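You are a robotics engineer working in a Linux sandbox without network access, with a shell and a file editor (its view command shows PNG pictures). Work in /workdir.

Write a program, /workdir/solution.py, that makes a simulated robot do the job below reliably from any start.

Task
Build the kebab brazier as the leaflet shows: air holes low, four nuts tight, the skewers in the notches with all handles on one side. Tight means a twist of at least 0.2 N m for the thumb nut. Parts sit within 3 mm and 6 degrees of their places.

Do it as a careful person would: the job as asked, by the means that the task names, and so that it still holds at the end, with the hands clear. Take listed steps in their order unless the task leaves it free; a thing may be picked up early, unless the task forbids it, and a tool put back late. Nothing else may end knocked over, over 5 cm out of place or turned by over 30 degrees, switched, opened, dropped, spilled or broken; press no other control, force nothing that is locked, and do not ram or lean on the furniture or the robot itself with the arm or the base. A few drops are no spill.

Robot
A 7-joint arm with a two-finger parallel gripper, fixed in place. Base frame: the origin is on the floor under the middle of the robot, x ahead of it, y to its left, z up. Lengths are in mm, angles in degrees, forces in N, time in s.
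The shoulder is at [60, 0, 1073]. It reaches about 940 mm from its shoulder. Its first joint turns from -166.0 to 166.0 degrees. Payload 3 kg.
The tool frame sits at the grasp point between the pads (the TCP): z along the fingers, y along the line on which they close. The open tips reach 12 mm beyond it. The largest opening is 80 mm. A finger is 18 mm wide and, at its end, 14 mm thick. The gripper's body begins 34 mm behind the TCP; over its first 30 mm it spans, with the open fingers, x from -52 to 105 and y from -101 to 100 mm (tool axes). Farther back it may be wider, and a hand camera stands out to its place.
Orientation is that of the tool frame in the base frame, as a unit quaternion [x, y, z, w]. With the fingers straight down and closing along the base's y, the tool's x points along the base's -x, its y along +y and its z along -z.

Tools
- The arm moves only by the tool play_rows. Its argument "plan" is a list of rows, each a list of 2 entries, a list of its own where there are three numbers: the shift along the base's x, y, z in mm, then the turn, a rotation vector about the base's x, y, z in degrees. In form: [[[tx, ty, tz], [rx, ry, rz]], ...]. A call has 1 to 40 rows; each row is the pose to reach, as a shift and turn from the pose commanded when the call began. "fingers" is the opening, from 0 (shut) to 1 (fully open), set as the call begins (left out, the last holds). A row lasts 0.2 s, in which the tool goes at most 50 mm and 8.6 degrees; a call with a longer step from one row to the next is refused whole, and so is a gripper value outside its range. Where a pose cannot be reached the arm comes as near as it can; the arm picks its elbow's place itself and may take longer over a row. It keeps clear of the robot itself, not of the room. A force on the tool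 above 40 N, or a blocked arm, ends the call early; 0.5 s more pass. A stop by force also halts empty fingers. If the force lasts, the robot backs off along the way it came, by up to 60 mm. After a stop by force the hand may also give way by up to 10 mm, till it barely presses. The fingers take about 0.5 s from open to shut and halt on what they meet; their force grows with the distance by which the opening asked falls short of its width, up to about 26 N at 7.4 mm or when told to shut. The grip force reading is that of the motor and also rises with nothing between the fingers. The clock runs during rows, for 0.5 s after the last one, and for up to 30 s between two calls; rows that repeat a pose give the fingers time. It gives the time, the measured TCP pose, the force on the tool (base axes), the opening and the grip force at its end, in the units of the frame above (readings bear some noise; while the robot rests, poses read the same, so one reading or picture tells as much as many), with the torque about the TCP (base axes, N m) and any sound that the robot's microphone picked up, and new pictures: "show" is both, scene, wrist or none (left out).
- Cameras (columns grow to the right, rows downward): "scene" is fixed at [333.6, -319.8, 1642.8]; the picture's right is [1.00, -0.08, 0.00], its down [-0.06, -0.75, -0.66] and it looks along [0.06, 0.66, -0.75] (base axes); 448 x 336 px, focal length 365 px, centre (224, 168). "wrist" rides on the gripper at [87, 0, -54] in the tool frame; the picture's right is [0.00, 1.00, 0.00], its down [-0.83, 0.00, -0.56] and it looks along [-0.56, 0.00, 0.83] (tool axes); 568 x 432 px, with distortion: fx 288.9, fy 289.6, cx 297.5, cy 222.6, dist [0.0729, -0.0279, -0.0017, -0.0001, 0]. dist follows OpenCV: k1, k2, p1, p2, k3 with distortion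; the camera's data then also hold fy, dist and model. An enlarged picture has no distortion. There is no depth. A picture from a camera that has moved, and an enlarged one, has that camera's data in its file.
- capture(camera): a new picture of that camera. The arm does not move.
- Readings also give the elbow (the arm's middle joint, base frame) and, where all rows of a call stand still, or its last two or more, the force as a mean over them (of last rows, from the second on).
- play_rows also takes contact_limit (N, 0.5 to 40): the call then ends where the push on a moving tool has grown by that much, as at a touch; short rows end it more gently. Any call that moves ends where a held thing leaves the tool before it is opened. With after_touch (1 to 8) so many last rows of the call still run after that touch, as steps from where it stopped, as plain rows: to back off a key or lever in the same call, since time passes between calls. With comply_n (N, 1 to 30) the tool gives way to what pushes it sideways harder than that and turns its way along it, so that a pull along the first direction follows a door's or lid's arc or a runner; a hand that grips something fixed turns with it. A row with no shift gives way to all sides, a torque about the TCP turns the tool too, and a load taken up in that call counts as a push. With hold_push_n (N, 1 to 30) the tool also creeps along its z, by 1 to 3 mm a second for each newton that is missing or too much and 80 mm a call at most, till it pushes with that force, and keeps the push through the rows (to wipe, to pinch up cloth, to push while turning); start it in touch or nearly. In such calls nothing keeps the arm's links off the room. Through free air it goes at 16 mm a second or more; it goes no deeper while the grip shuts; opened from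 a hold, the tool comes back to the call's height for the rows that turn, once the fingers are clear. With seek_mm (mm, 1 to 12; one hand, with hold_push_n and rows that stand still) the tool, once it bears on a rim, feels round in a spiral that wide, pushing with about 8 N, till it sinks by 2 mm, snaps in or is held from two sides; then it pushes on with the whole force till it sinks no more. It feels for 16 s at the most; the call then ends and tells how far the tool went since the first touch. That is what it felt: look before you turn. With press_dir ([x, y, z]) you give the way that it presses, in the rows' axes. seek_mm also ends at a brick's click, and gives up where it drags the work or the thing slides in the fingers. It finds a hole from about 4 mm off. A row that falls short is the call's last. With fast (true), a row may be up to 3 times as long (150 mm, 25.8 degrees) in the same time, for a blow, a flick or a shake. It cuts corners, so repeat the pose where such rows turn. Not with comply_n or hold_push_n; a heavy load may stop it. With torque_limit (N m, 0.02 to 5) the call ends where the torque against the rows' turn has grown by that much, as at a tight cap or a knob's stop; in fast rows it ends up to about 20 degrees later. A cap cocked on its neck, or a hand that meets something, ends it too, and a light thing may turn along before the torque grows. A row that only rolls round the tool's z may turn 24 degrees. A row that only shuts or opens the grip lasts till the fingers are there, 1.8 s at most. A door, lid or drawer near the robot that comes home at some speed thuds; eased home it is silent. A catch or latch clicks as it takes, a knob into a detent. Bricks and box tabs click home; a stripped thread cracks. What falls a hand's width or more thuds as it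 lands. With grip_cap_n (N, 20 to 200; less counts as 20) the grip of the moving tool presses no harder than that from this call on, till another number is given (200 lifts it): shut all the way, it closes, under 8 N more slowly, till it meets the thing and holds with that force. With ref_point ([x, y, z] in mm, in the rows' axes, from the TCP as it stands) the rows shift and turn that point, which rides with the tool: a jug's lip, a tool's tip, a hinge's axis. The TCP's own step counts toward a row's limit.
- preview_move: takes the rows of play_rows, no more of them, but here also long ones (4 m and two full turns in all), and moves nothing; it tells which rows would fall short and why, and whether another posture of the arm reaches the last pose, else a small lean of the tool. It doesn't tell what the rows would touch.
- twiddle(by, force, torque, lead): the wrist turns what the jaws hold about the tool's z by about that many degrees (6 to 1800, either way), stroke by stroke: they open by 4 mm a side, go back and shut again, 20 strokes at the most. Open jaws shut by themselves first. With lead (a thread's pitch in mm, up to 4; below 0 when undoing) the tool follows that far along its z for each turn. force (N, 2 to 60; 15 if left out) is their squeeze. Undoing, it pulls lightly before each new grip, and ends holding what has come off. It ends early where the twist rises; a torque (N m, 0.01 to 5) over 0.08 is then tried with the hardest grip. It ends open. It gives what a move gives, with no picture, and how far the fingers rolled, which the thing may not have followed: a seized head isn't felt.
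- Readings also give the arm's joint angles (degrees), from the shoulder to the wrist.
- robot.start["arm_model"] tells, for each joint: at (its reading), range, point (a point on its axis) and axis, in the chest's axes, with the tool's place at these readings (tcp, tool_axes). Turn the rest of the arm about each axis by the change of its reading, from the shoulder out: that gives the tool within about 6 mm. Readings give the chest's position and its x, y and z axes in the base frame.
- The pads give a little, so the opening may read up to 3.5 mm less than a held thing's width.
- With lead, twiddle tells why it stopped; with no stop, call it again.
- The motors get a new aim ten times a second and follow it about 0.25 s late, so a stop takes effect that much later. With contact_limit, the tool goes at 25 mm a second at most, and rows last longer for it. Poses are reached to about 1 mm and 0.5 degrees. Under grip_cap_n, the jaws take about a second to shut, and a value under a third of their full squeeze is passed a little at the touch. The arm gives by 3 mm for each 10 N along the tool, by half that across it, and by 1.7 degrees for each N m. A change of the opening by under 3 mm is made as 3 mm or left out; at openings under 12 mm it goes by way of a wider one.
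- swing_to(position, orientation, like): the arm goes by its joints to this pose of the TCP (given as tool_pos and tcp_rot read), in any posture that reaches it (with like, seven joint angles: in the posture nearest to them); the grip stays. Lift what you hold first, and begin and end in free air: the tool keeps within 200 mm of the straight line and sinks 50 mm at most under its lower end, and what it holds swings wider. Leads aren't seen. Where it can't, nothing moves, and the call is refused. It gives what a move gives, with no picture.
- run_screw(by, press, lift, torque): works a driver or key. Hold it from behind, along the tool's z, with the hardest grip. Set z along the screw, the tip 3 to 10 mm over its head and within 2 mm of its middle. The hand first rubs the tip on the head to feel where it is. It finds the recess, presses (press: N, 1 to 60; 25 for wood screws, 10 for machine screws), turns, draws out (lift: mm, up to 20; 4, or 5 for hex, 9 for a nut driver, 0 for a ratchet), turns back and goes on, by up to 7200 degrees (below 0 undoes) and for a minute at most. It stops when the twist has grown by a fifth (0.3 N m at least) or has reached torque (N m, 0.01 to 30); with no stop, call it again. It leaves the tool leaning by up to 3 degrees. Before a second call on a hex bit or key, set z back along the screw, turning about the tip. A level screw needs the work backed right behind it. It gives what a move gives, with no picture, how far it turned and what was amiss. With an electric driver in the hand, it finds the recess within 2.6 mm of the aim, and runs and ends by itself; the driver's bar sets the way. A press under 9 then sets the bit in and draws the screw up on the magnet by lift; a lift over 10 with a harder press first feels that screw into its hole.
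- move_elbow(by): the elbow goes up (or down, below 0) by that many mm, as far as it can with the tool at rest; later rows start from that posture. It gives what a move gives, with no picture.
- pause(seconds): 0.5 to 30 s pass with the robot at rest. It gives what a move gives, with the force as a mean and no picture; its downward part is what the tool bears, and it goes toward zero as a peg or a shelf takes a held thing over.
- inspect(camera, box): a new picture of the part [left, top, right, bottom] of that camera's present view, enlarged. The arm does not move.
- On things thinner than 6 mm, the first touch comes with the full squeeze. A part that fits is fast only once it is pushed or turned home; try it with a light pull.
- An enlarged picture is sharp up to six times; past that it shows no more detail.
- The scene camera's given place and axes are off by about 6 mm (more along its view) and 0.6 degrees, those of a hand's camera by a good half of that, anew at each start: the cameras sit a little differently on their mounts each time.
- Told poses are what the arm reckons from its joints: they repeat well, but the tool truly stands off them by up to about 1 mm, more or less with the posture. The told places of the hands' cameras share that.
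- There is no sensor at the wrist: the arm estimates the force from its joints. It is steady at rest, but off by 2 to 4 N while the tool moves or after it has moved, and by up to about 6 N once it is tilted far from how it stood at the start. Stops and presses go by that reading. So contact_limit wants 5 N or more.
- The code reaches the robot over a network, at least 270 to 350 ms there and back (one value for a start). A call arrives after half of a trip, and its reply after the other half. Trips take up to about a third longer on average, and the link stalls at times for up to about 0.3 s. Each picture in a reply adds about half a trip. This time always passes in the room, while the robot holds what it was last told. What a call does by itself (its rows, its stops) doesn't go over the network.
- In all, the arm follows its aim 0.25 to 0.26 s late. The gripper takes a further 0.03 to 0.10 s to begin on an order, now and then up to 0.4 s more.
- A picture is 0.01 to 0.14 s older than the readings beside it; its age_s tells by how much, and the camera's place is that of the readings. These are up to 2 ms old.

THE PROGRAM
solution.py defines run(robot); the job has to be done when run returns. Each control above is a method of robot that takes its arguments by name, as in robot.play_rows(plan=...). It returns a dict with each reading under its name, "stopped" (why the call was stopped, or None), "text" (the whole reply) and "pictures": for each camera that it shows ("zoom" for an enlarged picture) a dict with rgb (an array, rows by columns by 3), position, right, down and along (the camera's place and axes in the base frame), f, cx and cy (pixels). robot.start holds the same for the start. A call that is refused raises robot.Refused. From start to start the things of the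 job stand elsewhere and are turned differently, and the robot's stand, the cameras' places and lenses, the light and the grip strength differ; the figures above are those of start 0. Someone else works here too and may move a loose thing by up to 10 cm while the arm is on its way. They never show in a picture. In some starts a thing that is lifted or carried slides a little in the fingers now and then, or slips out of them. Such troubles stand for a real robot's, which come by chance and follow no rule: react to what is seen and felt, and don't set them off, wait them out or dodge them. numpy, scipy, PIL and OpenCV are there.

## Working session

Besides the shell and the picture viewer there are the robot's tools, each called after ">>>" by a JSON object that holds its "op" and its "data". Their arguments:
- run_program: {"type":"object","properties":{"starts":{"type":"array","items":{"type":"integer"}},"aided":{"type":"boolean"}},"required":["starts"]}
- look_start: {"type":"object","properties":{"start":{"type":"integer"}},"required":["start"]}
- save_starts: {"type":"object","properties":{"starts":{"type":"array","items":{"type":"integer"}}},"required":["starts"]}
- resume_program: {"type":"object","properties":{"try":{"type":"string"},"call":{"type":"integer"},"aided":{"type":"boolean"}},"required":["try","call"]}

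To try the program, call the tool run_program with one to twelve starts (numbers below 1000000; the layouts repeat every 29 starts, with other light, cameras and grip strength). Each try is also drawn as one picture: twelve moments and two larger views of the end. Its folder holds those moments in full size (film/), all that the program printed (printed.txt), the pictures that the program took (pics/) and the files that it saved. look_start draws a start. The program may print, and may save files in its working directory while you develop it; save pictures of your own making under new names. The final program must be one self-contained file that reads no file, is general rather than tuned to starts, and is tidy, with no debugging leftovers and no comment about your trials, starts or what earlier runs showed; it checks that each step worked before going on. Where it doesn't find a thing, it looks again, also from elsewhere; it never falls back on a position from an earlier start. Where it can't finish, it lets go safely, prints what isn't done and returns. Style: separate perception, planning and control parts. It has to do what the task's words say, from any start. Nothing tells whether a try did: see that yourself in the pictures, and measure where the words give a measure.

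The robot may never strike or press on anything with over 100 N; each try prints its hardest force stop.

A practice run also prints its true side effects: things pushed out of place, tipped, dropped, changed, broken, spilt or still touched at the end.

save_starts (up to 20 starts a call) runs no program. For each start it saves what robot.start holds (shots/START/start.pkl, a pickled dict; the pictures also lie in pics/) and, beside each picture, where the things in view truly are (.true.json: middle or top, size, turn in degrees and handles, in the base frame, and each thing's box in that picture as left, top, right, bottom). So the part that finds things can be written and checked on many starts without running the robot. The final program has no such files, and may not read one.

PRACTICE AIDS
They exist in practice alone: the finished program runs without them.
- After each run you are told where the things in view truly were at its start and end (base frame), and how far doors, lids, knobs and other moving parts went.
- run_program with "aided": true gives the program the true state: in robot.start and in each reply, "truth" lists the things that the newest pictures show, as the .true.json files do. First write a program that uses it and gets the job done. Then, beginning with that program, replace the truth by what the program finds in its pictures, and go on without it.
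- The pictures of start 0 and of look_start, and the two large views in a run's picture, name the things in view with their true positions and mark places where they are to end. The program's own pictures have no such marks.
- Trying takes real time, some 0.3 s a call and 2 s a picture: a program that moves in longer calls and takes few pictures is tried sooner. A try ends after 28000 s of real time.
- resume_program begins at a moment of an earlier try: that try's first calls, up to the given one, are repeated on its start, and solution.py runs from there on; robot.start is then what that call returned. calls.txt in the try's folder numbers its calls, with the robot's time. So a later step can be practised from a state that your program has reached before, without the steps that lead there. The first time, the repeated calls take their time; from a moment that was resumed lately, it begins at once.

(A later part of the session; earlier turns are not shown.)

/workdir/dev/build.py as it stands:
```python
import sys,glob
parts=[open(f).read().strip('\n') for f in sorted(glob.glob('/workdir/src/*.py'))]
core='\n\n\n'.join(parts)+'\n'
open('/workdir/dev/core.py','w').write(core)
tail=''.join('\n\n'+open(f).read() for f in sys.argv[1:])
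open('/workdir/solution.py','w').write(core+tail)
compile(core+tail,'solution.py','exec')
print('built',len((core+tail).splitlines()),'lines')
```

```bash
cd /workdir && cp -r src tmp/src_ctx15_start && cat src/48_fallen.py
```

```text
# ----------------------------------------------------------------------------
# Perception: finding a thing that has fallen or been moved, however it lies
# ----------------------------------------------------------------------------

Fall = namedtuple("Fall", "attitudes variants likenesses")


def leanings(rolls, pitches):
    return [turn(y=pitch) @ turn(x=roll) for roll, pitch in product(rolls, pitches)]


def slides(*lengths):
    return [shift(length) for length in lengths]


FLIP = leanings((0, 180), [0])
ROLLS = leanings(range(0, 360, 15), [0])
HOLES_HIGH = [shift(z=36) @ turn(x=180)]
RAIL_ROLLS = leanings((0, 20, -20, 45, -45, 90, -90, 124, -124), [0])
NUT_TURNS = FLIP + [turn(z=yaw) @ turn(y=80) for yaw in range(0, 360, 45)]
POST_TURNS = [turn(z=roll) for roll in (0, 30, 60)]
FALLS = {POST: Fall(leanings([0], (0, 40, 70, 90)), POST_TURNS, POST_TURNS),
         LONG_PLATE: Fall(leanings([90], range(0, 41, 5)), ROLLS, slides(0, 22, -22, 44, -44) + HOLES_HIGH),
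         SHORT_PLATE: Fall(leanings([90], range(0, 91, 15)), ROLLS, slides(0, 26, -26) + HOLES_HIGH),
         GRATE: Fall(leanings((0, 20, 40), (0, 12, -12, 25, -25)), slides(0, 4, -4), slides(0, 12, -12, 24, -24)),
         RAIL: Fall(leanings([0], (0, 7, 15, 25, 40)), RAIL_ROLLS, RAIL_ROLLS + slides(12, -12, 38, -38, 76, -76)),
         NUT: Fall(FLIP, NUT_TURNS, NUT_TURNS),
         SKEWER: Fall(leanings([0], (0, 15, 35, 60)), [turn(), turn(z=180)], leanings([0], (0, 5, -5, 10, -10)))}


REPOSES = {POST: [POST.resting(turn(y=tilt)) for tilt in (0, 90)],
           GRATE: [np.eye(4)],
           RAIL: [RAIL.resting(turn(x=roll)) for roll in (0, 90, 124)],
           NUT: [NUT.resting(turn(y=tilt)) for tilt in (0, 73, 180)],
           SKEWER: SKEWER.stances[:1],
           **{kind: [kind.resting(turn(x=90))] for kind in PLATES}}


def is_credible(scene, plate, views):
    """Whether a plate can be where it seems. Bars and slots have edges like its own, but its face would hide them."""
    views = nearest_views(views, plate.centre)
    if tilt_of(plate.pose) < 12 and is_slotted(plate, scene.rack):
        return track_standing(scene, plate, views, 6).support > 0.6
    face = transform(plate.pose, box(spaced(*both(plate.kind.size[0] / 2 - 6), 2.5), [0], spaced(21, 54, 2.5)))
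    others, reliefs = scene.solid().grown(-1), []
    for view in views:
        facing = np.abs(unit(face - view.position) @ plate.pose[:3, 1]) > 0.3
        pixels = view.project(face[facing & ~others.hides(view.position, face, 2.0)])
        reliefs += list(sample(view.cue(relief), pixels)[sample(view.clear(), pixels) > 0.99])
    return np.sum(np.array(reliefs) > 0.08) <= 0.25 * len(reliefs)


def upright_guesses(kind, space, count=3):
    """Poses of a plate that has come down upright, from the gleam of its top edge."""
    guesses = [guess for attitude in leanings([0], range(0, 25, 4))
               for guess in space.search(kind.patches[1:], kind.resting(attitude), 1, 0.2, lifts=8, count=count)]
    return [guess @ about(kind.size * UP, shift(along) @ turn(x=lean))
            for _, guess in sorted(guesses, key=lambda entry: -entry[0])[:count]
            for along, lean in product((0, -10, 10), (0, -12, 12))]


def seek_fallen(scene, kind, space, hints=(), tries=5):
    """The best free fit of a kind of thing: at the hinted poses, or where its colour shows unaccounted for."""
    fall, others, patches = FALLS[kind], scene.solid().grown(-1), kind.patches
    if kind in PLATES:
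        hints, patches = [*hints, *upright_guesses(kind, space)], patches[:1]
    middle = patches[0].solid.frames[:, :3, 3].mean(0)
    swing = float(np.clip(1200 / kind.size.max(), 6, 25))
    spread = {NUT: (7, 7, 7, 25, 25, 0), SKEWER: (7, 7, 7, 0, 10, 10)}.get(kind, (7, 7, 7, 15, swing, swing))

    def fit(start, search):
        views = nearest_views(space.views, transform(start, middle))
        found = fit_pose(views, kind.marks, start, spread, search, pose(middle), others)
        skin = transform(found.pose, kind.skin)
        sunk = (skin[:, 2] < scene.table - 6) | others.grown(-2).contains(skin)
        return found if sunk.mean() < 0.1 else found._replace(count=0)

    def best(start, changes, search):
        return max((fit(start @ about(middle, change), search) for change in changes), key=merit)

    def vetted(start):
        found = best(start, fall.likenesses, 4)
        return [found] if kind not in PLATES or is_credible(scene, Thing(kind, found.pose), space.views) else []

    hinted = sorted((fit(hint, 5) for hint in hints), key=merit, reverse=True)
    fits = list(islice(chain.from_iterable(vetted(each.pose) for each in hinted), 1))
    guesses = [guess for attitude in fall.attitudes
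               for guess in space.search(patches, kind.resting(attitude), 1, 0.2, lifts=14, count=3)]
    guesses = [guess for _, guess in sorted(guesses, key=lambda entry: -entry[0])]
    for attempt in range(tries):
        if not guesses or attempt and any(each.support > 0.75 and each.count > kind.size.max() for each in fits):
            break
        guess = guesses.pop(0)
        fits += vetted(best(guess, fall.variants, 7).pose)
        guesses = [other for other in guesses if distance(other, guess) > 10 or angle(other, guess) > 15]
    return max(fits, key=merit, default=Fit(np.eye(4), 0, 0))


def levelled(kind, frame):
    """A round thing's pose, turned about its own axis till its y lies level."""
    if kind is SKEWER:
        return frame @ turn(x=np.degrees(np.arctan2(-frame[2, 1], frame[2, 2])))
    return frame @ turn(z=np.degrees(np.arctan2(frame[2, 1], frame[2, 0]))) if kind is NUT else frame


def lay_downs(scene, kind, frame):
    """A pose set down on the bare table in each attitude that is stable there, with the slant and drop it takes."""
    frame = levelled(kind, frame)
    centre = transform(frame, kind.middle)
    for repose in REPOSES[kind]:
        upward = max((twin[:3, :3] @ repose[2, :3] for twin in kind.twins(frame)), key=lambda way: way[2])
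        slant = np.degrees(np.arccos(min(upward[2], 1)))
        drop = centre[2] - scene.table - transform(repose, kind.middle)[2]
        yield slant, drop, shift(z=-drop) @ about(centre, turn(*slant * unit(np.cross(upward, UP)))) @ frame


def laid_down(scene, kind, frame):
    return min(lay_downs(scene, kind, frame), key=lambda way: way[0])[2]


def reposed(scene, kind, fit, views):
    """A fit set down on the bare table, if the pictures agree."""
    others, levels = scene.solid().grown(-1), []
    propped = others.gap(transform(fit.pose, kind.skin).T) < 6
    for slant, drop, laid in lay_downs(scene, kind, fit.pose):
        if slant < (18 if propped else 35) and abs(drop) < 12:
            centre = transform(laid, kind.middle)
            level = fit_pose(nearest_views(views, centre), kind.marks, laid, (6, 6, 0, 0, 0, 5), 6,
                             inverse(laid) @ pose(centre), others)
            if level.count > 0.75 * fit.count and not others.grown(-2).contains(transform(level.pose, kind.skin)).any():
                levels.append(level)
    return max(levels, key=merit, default=fit)


def is_seated(kind, frame, seat):
    along, across, up = transform(inverse(seat), transform(frame, kind.middle)) - kind.middle
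    raised = NUT_TRAVEL + 5 if kind is NUT else 0
    return (np.hypot(along, across) < (2.5 if kind in (GRATE, SKEWER) else 4) and -4 < up < 3.5 + raised
            and min(angle(frame, twin) for twin in kind.twins(seat)) < (12 if kind in (NUT, POST) else 5))


def stood_in_slot(kind, frame, rack):
    """A plate's pose with its foot in the rack's nearest slot, leaning so that its top edge stays where it is."""
    upright = rack.pose @ in_slot(kind, inverse(rack.pose) @ frame)
    aside = transform(inverse(upright) @ frame, kind.size * UP)[1]
    return upright @ turn(x=-np.degrees(aside / kind.size[2]))


def settle(scene, thing, frame, views):
    """Take a lost thing back into the scene at a pose: in a seat, in the rack, on the table or anyhow."""
    kind = thing.kind
    thing.pose, thing.carrier, thing.tight = levelled(kind, frame), None, False
    seats = [seat for seat in scene.vacant(kind) if is_seated(kind, thing.pose, seat)]
    if seats:
        thing.pose, thing.carrier = (pose(frame[:3, 3], seats[0][:3, :3]) if kind is NUT else seats[0]), scene.base
    elif kind in PLATES:
        thing.carrier = scene.rack if is_slotted(thing, scene.rack) else None
        if thing.carrier and tilt_of(frame) < 12:
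            thing.pose = stood_in_slot(kind, frame, scene.rack)
    elif kind is not SKEWER and tilt_of(frame) < 12 and abs(frame[2, 3] - scene.table) < 5:
        upright = scene.examine(kind, scene.laid(thing.pose, np.eye(4)), views)
        if kind in (NUT, POST) or tilt_of(frame) < 4:
            thing.pose = upright.pose
    thing.fallen |= kind is not SKEWER and tilt_of(thing.pose) > 12
    scene.lost.remove(thing)
    scene.things.append(thing)


def seek_lost(scene, views, centre, reach):
    """Seek the lost things round a point; gives those that were found."""
    found = []
    for thing in list(scene.lost):
        space = ColourSpace(views, np.r_[centre[:2], scene.table], reach, 140, known=scene.things, quorum=2.5)
        slots = [scene.rack.pose @ slot for kind, slot in RACK_LOAD if kind is thing.kind]
        usual = [place for place in [thing.stand] + scene.vacant(thing.kind) + slots
                 if all(distance(place, other.pose) > 10 for other in scene.of_kind(thing.kind))]
        fit = reposed(scene, thing.kind, seek_fallen(scene, thing.kind, space, [thing.pose] + usual), views)
        if fit.count and tilt_of(fit.pose) < 12:
            usual.append(fit.pose)
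        plain = max((track_standing(scene, Thing(thing.kind, place), nearest_views(views, place[:3, 3]), 6)
                     for place in usual), key=merit, default=fit)
        if plain.count > 40 and plain.support > max(0.6, fit.support - 0.1):
            fit = plain
        if fit.support > 0.5 and fit.count > max(40, 0.6 * thing.kind.size.max()):
            settle(scene, thing, fit.pose, views)
            found.append(thing)
    return found


def follow_carrier(scene, carrier, views):
    """Bring the pose of the base, the rack or the skewers' rest up to date."""
    kind, riders = carrier.kind, scene.riders(carrier)

    def fit_near(guess, around):
        near = nearest_views(views, guess[:3, 3])
        if kind is BASE:
            return track_base(scene, carrier, near, guess)
        return track_holder(around, carrier, near, guess, asides=(0, 10, -10, 22, -22))

    fit = fit_near(carrier.pose, scene)
    if fit.tried > 150 and fit.support < 0.45:
        rest = scene.supposing([carrier, *riders])
        space = ColourSpace(views, carrier.pose[:3, 3], 260, 30, known=rest.things)
        guesses = [min(kind.twins(guess), key=lambda twin: angle(twin, carrier.pose))
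                   for _, guess in space.search(kind.patches[:1], np.eye(4), kind.folds, count=3)]
        fit = max([fit] + [fit_near(guess, rest) for guess in guesses], key=merit)
    if fit.count > 100 and fit.support > 0.35:
        scene.move(carrier, fit.pose)


def review(scene, views, suspect):
    """Find a suspect thing anew, and with it all round it that is no longer as it was."""
    place = suspect.centre
    if suspect.kind in STEPS:
        scene.forget(suspect)
    near = [thing for thing in scene.things if thing.solid.gap(suspect.skin.T) < 115]
    for thing in near:
        if thing.kind in (BASE, RACK, REST):
            follow_carrier(scene, thing, views)
    for thing in near:
        if thing.kind in STEPS and (thing.carrier is not scene.base or thing.kind is suspect.kind):
            search = 7 if thing.carrier is scene.rack else 4
            fit = track_standing(scene, thing, nearest_views(views, thing.centre), search)
            if fit.tried > 40 and fit.support < {scene.base: 0.35, scene.rack: 0.5, None: 0.65}[thing.carrier]:
                scene.forget(thing)
            elif fit.tried > 40 and thing.carrier is not scene.base:
                thing.pose = fit.pose
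    seek_lost(scene, views, place, 330)
```

```bash
cd /workdir && cat src/15_colours.py && cat tmp/e20.py && cat tmp/r2.py && cat tmp/reg14.py && cat tmp/cmp14.py
```

```text
# ----------------------------------------------------------------------------
# Colours, in pictures that are balanced to make the table a neutral 1
# ----------------------------------------------------------------------------

Colour = namedtuple("Colour", "likeness contrast")


def ramp(value, none, full):
    return np.clip((value - none) / (full - none), 0, 1)


def excess(rgb, first, second):
    return (rgb[..., first] - rgb[..., second]) / (rgb[..., first] + rgb[..., second] + 0.08)


def tinted(rgb, lowest, highest, strength):
    """Likeness to a warm colour whose hue (0 red, 90 yellow) lies in a range."""
    reddish, yellowish = excess(rgb, 0, 1), excess(rgb, 1, 2)
    hue = np.degrees(np.arctan2(yellowish, reddish))
    return (ramp(np.hypot(reddish, yellowish), 0.6 * strength, strength)
            * ramp(hue, lowest - 4, lowest + 4) * ramp(hue, highest + 4, highest - 4))


def logarithm(rgb):
    return np.log(np.maximum(rgb, 0) + 0.05)


def darkness(rgb):
    return -logarithm(rgb.mean(-1)) / 1.4


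def relief(rgb):
    """How steeply the colour changes."""
    return np.linalg.norm(np.gradient(logarithm(rgb), axis=(0, 1)), axis=(0, 3))


def gleam(rgb):
    """Likeness to a thin line that is colder and lighter than both its sides."""
    cold_and_light = excess(rgb, 2, 0) - 0.3 * darkness(rgb)
    return ramp(cv2.morphologyEx(cold_and_light, cv2.MORPH_TOPHAT, np.ones((9, 9))), 0.03, 0.15)


def dots(rgb):
    """Likeness to a small spot that differs from what lies round it on every side."""
    strokes = [np.ones((1, 15), np.uint8), np.ones((15, 1), np.uint8), np.eye(11, dtype=np.uint8),
               np.eye(11, dtype=np.uint8)[::-1]]
    spots = [np.min([cv2.morphologyEx(image, hat, stroke) for stroke in strokes], axis=0)
             for image in (darkness(rgb), 1.5 * excess(rgb, 0, 2)) for hat in (cv2.MORPH_TOPHAT, cv2.MORPH_BLACKHAT)]
    return ramp(np.max(spots, axis=0), 0.015, 0.07)


def stripes(rgb):
    """Likeness to close bars that are not of wood."""
    ridges = cv2.morphologyEx(darkness(rgb), cv2.MORPH_CLOSE, np.ones((9, 9))) - darkness(rgb)
    ridges = ramp(ridges, 0.03, 0.1) * ramp(excess(rgb, 0, 2), 0.25, 0.15)
    return ramp(cv2.GaussianBlur(ridges, (0, 0), 4), 0.15, 0.35)


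def glinting(measure):
    """A measure with the pale highlights in it filled in."""
    disc = cv2.getStructuringElement(cv2.MORPH_ELLIPSE, (15, 15))

    def filled(rgb):
        plain = measure(rgb).astype(np.float32)
        return plain + ramp(rgb.mean(-1), 0.9, 1.1) * (cv2.morphologyEx(plain, cv2.MORPH_CLOSE, disc) - plain)

    return filled


BLACK = Colour(lambda rgb: ramp(rgb.mean(-1), 0.62, 0.45) * ramp(excess(rgb, 0, 2), 0.15, 0.05), darkness)
IRON = Colour(stripes, lambda rgb: 3 * excess(rgb, 2, 0) + 0.3 * darkness(rgb))
SHEEN = Colour(None, lambda rgb: -2 * darkness(rgb))
INK = Colour(lambda rgb: ramp(rgb.mean(-1), 0.75, 0.5), darkness)
RED = Colour(lambda rgb: np.maximum(tinted(rgb, -40, 28, 0.3), ramp(excess(rgb, 0, 1), 0.27, 0.36)),
             lambda rgb: 2 * excess(rgb, 0, 1))
BROWN = Colour(lambda rgb: tinted(rgb, 33, 60, 0.2), lambda rgb: 2.5 * excess(rgb, 0, 1) + 0.5 * darkness(rgb))
WOOD = Colour(lambda rgb: tinted(rgb, 50, 82, 0.22), lambda rgb: 1.8 * excess(rgb, 0, 2) + 0.3 * darkness(rgb))
BRASS = Colour(glinting(lambda rgb: tinted(rgb, 72, 100, 0.2)),
               glinting(lambda rgb: 0.7 * np.tanh(4 * excess(rgb, 1, 2))))
STEEL = Colour(lambda rgb: ramp(excess(rgb, 2, 0), 0.02, 0.06) * ramp(rgb.mean(-1), 0.3, 0.45),
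               lambda rgb: 2.5 * excess(rgb, 2, 0))
GLEAM = Colour(gleam, STEEL.contrast)
RIDGE = Colour(gleam, None)
HOLE = Colour(dots, None)
MIRROR = Colour(None, None)
import sys; sys.path.insert(0,'/workdir/dev')
from rec import *
import core
np.set_printoptions(suppress=True,precision=1)
for a in sys.argv[1:]:
    run,i=a.split(':'); R=Rec(run); sc,views,t,truth=review_case(R,int(i)); kind=t.kind; sc.forget(t)
    space=ColourSpace(views,np.r_[t.centre[:2],sc.table],330,140,known=sc.things,quorum=2.5)
    G=sorted([g for att in leanings([0],range(0,25,4)) for g in space.search(kind.patches[1:],kind.resting(att),1,0.2,lifts=8,count=3)],key=lambda e:-e[0])
    print(a,[(round(s,2),round(tilt_of(g)),terr(kind,g,truth).round().tolist()) for s,g in G[:4]])
    others=sc.solid().grown(-1); middle=kind.patches[0].solid.frames[:,:3,3].mean(0); swing=float(np.clip(1200/kind.size.max(),6,25)); out=[]
    for h in upright_guesses(kind,space):
        f=fit_pose(nearest_views(views,transform(h,middle)),kind.marks,h,(7,7,7,15,swing,swing),5,pose(middle),others)
        skin=transform(f.pose,kind.skin); sunk=((skin[:,2]<sc.table-6)|others.grown(-2).contains(skin)).mean()
        out.append((merit(f),f[1:],round(sunk,2),terr(kind,f.pose,truth).round().tolist(),round(tilt_of(f.pose)),f))
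    for o in sorted(out,key=lambda o:-o[0])[:3]:
        p=Thing(kind,o[-1].pose); print('   ',*o[1:-1],is_slotted(p,sc.rack),is_credible(sc,p,views))
import sys; sys.path.insert(0,'/workdir/dev')
from rec import *
np.set_printoptions(suppress=True,precision=1)
for a in sys.argv[1:]:
    run,ix=a.split(':'); R=Rec(run)
    for i in (range(len(R.d['reviews'])) if ix=='all' else map(int,ix.split(','))):
        sc,views,t,truth=review_case(R,i); before={x:x.pose.copy() for x in sc.things+sc.lost+[t]}; t0=time.time(); review(sc,views,t)
        print(run,i,t.kind.name,'%.0fs'%(time.time()-t0),'lost',[x.kind.name for x in sc.lost],*['| %s %s t%.0f %s'%(x.kind.name,x.carrier and x.carrier.kind.name,tilt_of(x.pose),terr(x.kind,x.pose,truth) if x.kind in STEPS else distance(x.pose,before[x])) for x in sc.things if x is t or distance(x.pose,before[x])>1.5],flush=True)
import sys; sys.path.insert(0,'/workdir/dev')
from rec import *
import core
tag,part,kinds=sys.argv[1],int(sys.argv[2]),sys.argv[3].split(',')
cases=[o for o in pickle.load(open('/workdir/tmp/reviews14.pkl','rb')) if any(k in o[2] for k in kinds)]
out={}; R=None
for o in cases[part::2]:
    run,i=o[:2]
    if R is None or not R.dir.endswith(run): R=Rec(run)
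    try: sc,views,t,truth=review_case(R,i)
    except Exception as e: print(run,i,'skip',e); continue
    seeks=[]; f0=core.seek_fallen
    def spy(*a,**k):
        r=f0(*a,**k); seeks.append(tuple(r)); return r
    core.seek_fallen=spy; t0=time.time()
    try: review(sc,views,t)
    finally: core.seek_fallen=f0
    found=t in sc.things
    e=terr(t.kind,t.pose,truth) if found else None
    out[run,i]=dict(kind=t.kind.name,found=found,pose=t.pose,err=e,seeks=seeks,lost=[x.kind.name for x in sc.lost],time=time.time()-t0,carrier=t.carrier and t.carrier.kind.name)
    pickle.dump(out,open(f'/workdir/tmp/reg14_{tag}_{part}.pkl','wb'))
print('done',len(out))
import sys,pickle,numpy as np
def load(t):
    D={}
    for p in (0,1): D.update(pickle.load(open(f'/workdir/tmp/reg14_{t}_{p}.pkl','rb')))
    return D
A,B=load(sys.argv[1]),load(sys.argv[2])
def st(r): return 'LOST' if not r['found'] else 'unk' if r['err'] is None else 'ok' if np.linalg.norm(r['err'][:3])<7 else 'BAD'
from collections import Counter
print(Counter((st(A[k]),st(B[k])) for k in B if k in A), 'time',np.mean([r['time'] for r in A.values()]).round(1),np.mean([r['time'] for r in B.values()]).round(1))
for k in sorted(B):
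    if k in A and (st(B[k])=='BAD' or st(A[k])=='ok' and st(B[k])!='ok' or set(B[k]['lost'])-set(A[k]['lost'])-{B[k]['kind']}): print(k,A[k]['kind'],st(A[k]),st(B[k]),[s[1:] for s in A[k]['seeks']],[s[1:] for s in B[k]['seeks']],A[k]['lost'],B[k]['lost'])
```

```bash
cd /workdir && cat src/35_search.py src/47_tracking.py
```

```text
# ----------------------------------------------------------------------------
# Perception: finding things by the colours that several pictures agree on
# ----------------------------------------------------------------------------

def spread_out(points, count):
    """Some of the points, as far from each other as may be."""
    chosen = [int(np.linalg.norm(points - points.mean(0), axis=1).argmin())]
    gaps = np.full(len(points), np.inf)
    while len(chosen) < min(count, len(points)):
        gaps = np.minimum(gaps, np.linalg.norm(points - points[chosen[-1]], axis=1))
        chosen.append(int(gaps.argmax()))
    return points[chosen]


def probe_points(patch, margin=7.0, count=30):
    """Points within a coloured solid and points just beside it, as seen from above."""
    within = patch.grown(-3).skin(4.0)
    skin = patch.skin(3.0)
    around = (skin[:, None] + margin * np.array([heading(way) for way in range(0, 360, 45)])).reshape(-1, 3)
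    beside = around[cKDTree(skin[:, :2]).query(around[:, :2])[0] > margin - 1]
    return spread_out(within, count), spread_out(beside, count)


class ColourSpace:
    """How much each point over the table looks like a colour, as a mean over the pictures that show it."""

    STOREY = 4.0

    def __init__(self, views, centre, reach, height=104.0, cell=2.5, known=(), quorum=0.5):
        self.views = views
        self.known = list(known)
        self.origin = np.array(centre, float) - (reach, reach, 0)
        self.step = np.array([cell, cell, self.STOREY])
        self.shape = np.array([2 * reach / cell + 1, 2 * reach / cell + 1, height / self.STOREY + 1]).astype(int)
        self.volumes = {}
        self.coverage = np.maximum(self.gather([view.clear() for view in views], 20.0), 20.0 * quorum).astype(np.uint8)

    def gather(self, images, gain, divisor=None):
        volume = np.zeros(self.shape[::-1], np.uint8)
        for storey in range(self.shape[2]):
            plane = np.c_[np.diag(self.step)[:, :2], self.origin + UP * storey * self.STOREY]
            total = np.zeros(self.shape[1::-1], np.float32)
            for view, image in zip(self.views, images):
                mapping = view.matrix @ inverse(view.pose)[:3] @ np.vstack([plane, UP])
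                total += cv2.warpPerspective(image, mapping, tuple(self.shape[:2]),
                                             flags=cv2.INTER_LINEAR | cv2.WARP_INVERSE_MAP)
            volume[storey] = np.clip(total * gain / (1 if divisor is None else divisor[storey]), 0, 255)
        return volume

    def volume(self, colour):
        """The likeness to a colour, less what the known things of that colour account for."""
        if colour not in self.volumes:
            known = Solid.union(thing.solid.grown(2) for thing in self.known
                                if thing.kind is LEAFLET or colour in thing.kind.colours)
            images = [view.measured(colour.likeness) * view.clear() * (1 - view.mask(known)) for view in self.views]
            self.volumes[colour] = self.gather(images, 255 * 20.0, self.coverage)
        return self.volumes[colour]

    def cells(self, points):
        cells = np.clip(np.rint((points - self.origin) / self.step).astype(int), 0, self.shape - 1)
        return (cells[..., 2] * self.shape[1] + cells[..., 1]) * self.shape[0] + cells[..., 0]

    def search(self, patches, stance, folds, least=0.25, lifts=1, count=25):
        """Poses of a stance that put the patches on their colours, with their scores, the best first.

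        It is tried at so many lifts, two storeys apart.
        """
        solids = [patch.solid.at(stance) for patch in patches]
        probes = [probe_points(solid, 3 * self.step[0]) for solid in solids]
        anchor = probes[0][0][0]
        storey = int(np.clip(round(anchor[2] / self.STOREY), 0, self.shape[2] - 1))
        seeds = np.argwhere(self.volume(patches[0].colour)[storey::2][:lifts] > 100)[:, ::-1] * (1, 1, 2)
        seeds = seeds[(seeds[:, 0] + 3 * seeds[:, 1]) % (1 + min(len(seeds) // 3000, 4)) == 0] * self.step + self.origin
        to_anchor = shift(-anchor[0], -anchor[1])
        radius = np.linalg.norm((probes[0][1] - anchor)[:, :2], axis=1).max()
        yaws = np.arange(0, 360 / folds, np.degrees(1.6 * self.step[0] / radius))
        middle = self.origin + self.step * (self.shape // 2) * (1, 1, 0)
        starts = self.cells(seeds)[:, None] - self.cells(middle)
        scores = np.zeros((len(yaws), len(seeds)))
        for (index, yaw), (patch, sides) in product(enumerate(yaws), zip(patches, probes)):
            for sign, points in zip((1, -1), sides):
                cells = starts + self.cells(transform(level_pose(*middle, yaw) @ to_anchor, points))
                scores[index] += sign * self.volume(patch.colour).take(cells, mode="clip").mean(1)
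        best, turns, found = scores.max(0) / 255 / len(patches), yaws[scores.argmax(0)], []
        while len(best) and best.max() > least and len(found) < count:
            index = best.argmax()
            frame = level_pose(*seeds[index], turns[index]) @ to_anchor
            found.append((float(best[index]), frame @ stance))
            best[solids[0].at(frame).grown(6).contains(seeds + UP * anchor[2])] = 0
            best[index] = 0
        return found
# ----------------------------------------------------------------------------
# Perception: following a known thing from close by
# ----------------------------------------------------------------------------

def is_slotted(thing, rack):
    skin = transform(inverse(rack.pose), thing.skin)
    foot = skin[skin[:, 2] < RACK.size[2] - 4]
    return (thing.kind in PLATES and len(foot) > 10 and np.abs(wrap(foot[:, 1], SLOT_PITCH)).mean() < 7
            and np.all(np.abs(foot.mean(0)[:2]) < RACK.size[:2] / 2)
            and abs(thing.pose[:3, 1] @ rack.pose[:3, 1]) > 0.96)


def track_standing(scene, thing, views, search, held=NOTHING):
    """The fit of a thing that should still be about where it was. A plate in the rack may lean to either side."""
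    kind = thing.kind
    toppled, reach = tilt_of(thing.pose) > 12, search / 2
    features = kind.marks if toppled else kind.details if scene.is_over_base(thing) else kind.features
    if is_slotted(thing, scene.rack):
        pivot = pose(thing.skin[np.argsort(thing.skin[:, 2])[:20]].mean(0), scene.rack.pose[:3, :3])
        spread = (search, 0.7, 0, 0.6 * search, 0, 0.5)
        steps = [move(x=way * search) for move in (shift, turn) for way in both(0.8)]
        if toppled:
            steps, reach = [shift(x) @ turn(x=lean) for x in (0, -10, 10) for lean in range(-14, 15, 2)], 16
    else:
        pivot = level_pose(*thing.centre, yaw_of(thing.pose))
        spread = (search, search, 0, 0, 0, {POST: 8.0, NUT: 8.0 * toppled}.get(kind, 1.5))
        steps = [pose(0.8 * search * heading(way)) for way in range(0, 360, 90)]
    pivot, others = inverse(thing.pose) @ pivot, (scene.solid(thing) + held).grown(-0.5)
    fits = [fit_pose(views, features, thing.pose, spread, search, pivot, others)]
    for step in steps if fits[0].support < 0.7 else ():
        start = thing.pose @ pivot @ step @ inverse(pivot)
        fits.append(fit_pose(views, features, start, spread, reach, pivot, others))
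    return max(fits, key=lambda fit: fit.count * (1.15 if fit is fits[0] else 1))


def end_support(scene, thing, view):
    """The share of a thing's crosswise edges that show. Its sides look the same wherever it has slid along them."""
    found = []
    for feature in thing.kind.features:
        points, pixels, normals = outline(view, feature.shape, thing.pose, scene.solid(thing), 2.0)
        lengthwise = unit(view.project(transform(thing.pose @ shift(1), points)) - pixels)
        crosswise = np.abs(np.sum(lengthwise * normals, axis=1)) > 0.7
        found += list(np.isfinite(find_edges(view, feature.colour, pixels[crosswise], normals[crosswise], 2.5)))
    return np.mean(found) if len(found) > 5 else 1.0


def has_slid(rail, view):
    """Whether, seen from close over a rail, the shaded wall of one of its notches is off its place."""
    camera = transform(inverse(rail.pose), view.position)[0]
    wall = np.sign(camera) * (NOTCH_PITCH * np.round((abs(camera) - 50) / NOTCH_PITCH) - 3.5)
    offsets = np.arange(-27, 28)
    points = transform(rail.pose, box(wall + offsets, (-1, 0, 1), (8, 10, 12))).reshape(len(offsets), -1, 3)
    shade = sample(view.cue(darkness), view.project(points)).mean(1)
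    return abs(offsets[8:-8][np.argmax(shade[8:-8] - np.maximum(shade[:-16], shade[16:]))]) > 5


def track_base(scene, base, views, guess, held=NOTHING):
    """The fit of the base with the posts and nuts on it. Its rim alone is easily taken for its shadow."""
    riders, onto_base = scene.riders(base), inverse(base.pose)
    features = BASE.details + [Feature(placed(onto_base @ thing.pose, feature.shape), feature.colour)
                               for thing in riders if thing.kind in (POST, NUT) for feature in thing.kind.features]
    others = scene.solid(base, *riders) + held
    work = Solid.union(thing.solid for thing in riders).at(onto_base).grown(-2.5)

    def fit(start):
        return fit_pose(views, features, start, (1, 1, 0, 0, 0, 0.3), 3, others=others + work.at(start))

    unmoved = fit(guess)
    if unmoved.support > 0.7:
        return unmoved
    moved = max((fit(pose(3.5 * heading(way)) @ guess) for way in range(0, 360, 45)), key=merit)
    return moved if moved.count > 1.35 * unmoved.count else unmoved


def track_holder(scene, holder, views, guess, held=NOTHING, asides=(0, 10, -10)):
    """The fit of the rack or the skewers' rest. It may have been pushed aside, so its rim is sought first."""
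    features, others = holder.kind.features, scene.solid(holder) + held

    def fit(shown, start, search):
        return fit_pose(views, shown, start, np.array([1, 1, 0, 0, 0, 0.3]) * search / 3, search, others=others)

    starts = [guess] + [fit(features[:1], guess @ shift(y=aside), 13).pose for aside in asides]
    return max((fit(features, start, 3) for start in starts), key=lambda each: each.count)


def track_slots(scene, place, view, held):
    """A plate's place, moved to where its two posts truly stand."""
    posts = sorted(scene.of_kind(POST), key=lambda post: distance(post.pose, place))[:2]
    ends, seen = [], []
    for post in posts:
        ends.append(place @ shift(transform(inverse(place), post.centre)[0]))
        fit = track_standing(scene, post, [view], 2, held)
        trust = fit.count / (fit.count + 8) * (fit.support > 0.5 and distance(fit.pose, ends[-1]) < 4)
        seen.append(blend(ends[-1], fit.pose, trust)[:3, 3])
    skew = bearing(seen[1] - seen[0]) - bearing((ends[1] - ends[0])[:3, 3])
    return level_pose(*np.mean(seen, axis=0), yaw_of(place) + skew)


def has_swung(plate, view, tool):
    """Whether the near top corner of a held plate has left its place in the picture."""
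    end = np.sign(plate.pose[:3, 0] @ tool[:3, 0]) * plate.kind.size[0] / 2
    corner = transform(plate.pose, box([end], spaced(-0.6, 0.6, 0.3), [plate.kind.size[2]]))
    pixels = view.project(corner)
    onward = view.project(corner + 1.8 * tool[:3, 0]) - pixels
    return np.isfinite(find_edges(view, MIRROR, pixels, unit(onward), np.linalg.norm(onward[0]))).mean() < 0.5


def track_held(scene, thing, view, tool):
    """The fit of a thing between the pads, where it may have slid and swung."""
    kind, pivot = thing.kind, inverse(thing.pose) @ tool
    features, others = kind.details, scene.solid()
    if roll_of(pivot) > 45:
        starts = [tool @ turn(x=roll) @ inverse(pivot) for roll in (0, 5, -5, 10, -10)]
        return max((fit_pose([view], kind.marks, start, (2, 0.4, 2, 4, 4, 1), 4, pivot, others) for start in starts),
                   key=merit)

    def likelihood(fit):
        moved = inverse(tool) @ fit.pose @ pivot
        return fit.support - 0.005 * (distance(moved, np.eye(4)) + angle(moved, np.eye(4)))

    starts = [tool @ shift(x, 0, z) @ turn(y=swing) @ inverse(pivot) for swing in (0, 2.5, -2.5, 5, -5)
              for x, z in ((0, 0), (2, 0), (-2, 0), (4, 0), (-4, 0), (0, 3), (0, 6), (0, 9))]
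    rough = max((fit_pose([view], features, start, (1, 0.4, 1, 0.3, 1, 0.3), 1.5, pivot, others) for start in starts),
                key=likelihood)
    return fit_pose([view], features, rough.pose, (3, 0.4, 5, 0.3, 3, 0.3), 0.5, pivot, others)
```

```bash
cd /workdir && python3 dev/build.py dev/tail_log.py && (nohup sh -c 'python3 tmp/reg14.py v2 0 plate; python3 tmp/reg14.py v2 1 plate' > tmp/reg14_v2.log 2>&1 &) ; sleep 2
```

```text
built 2960 lines
```

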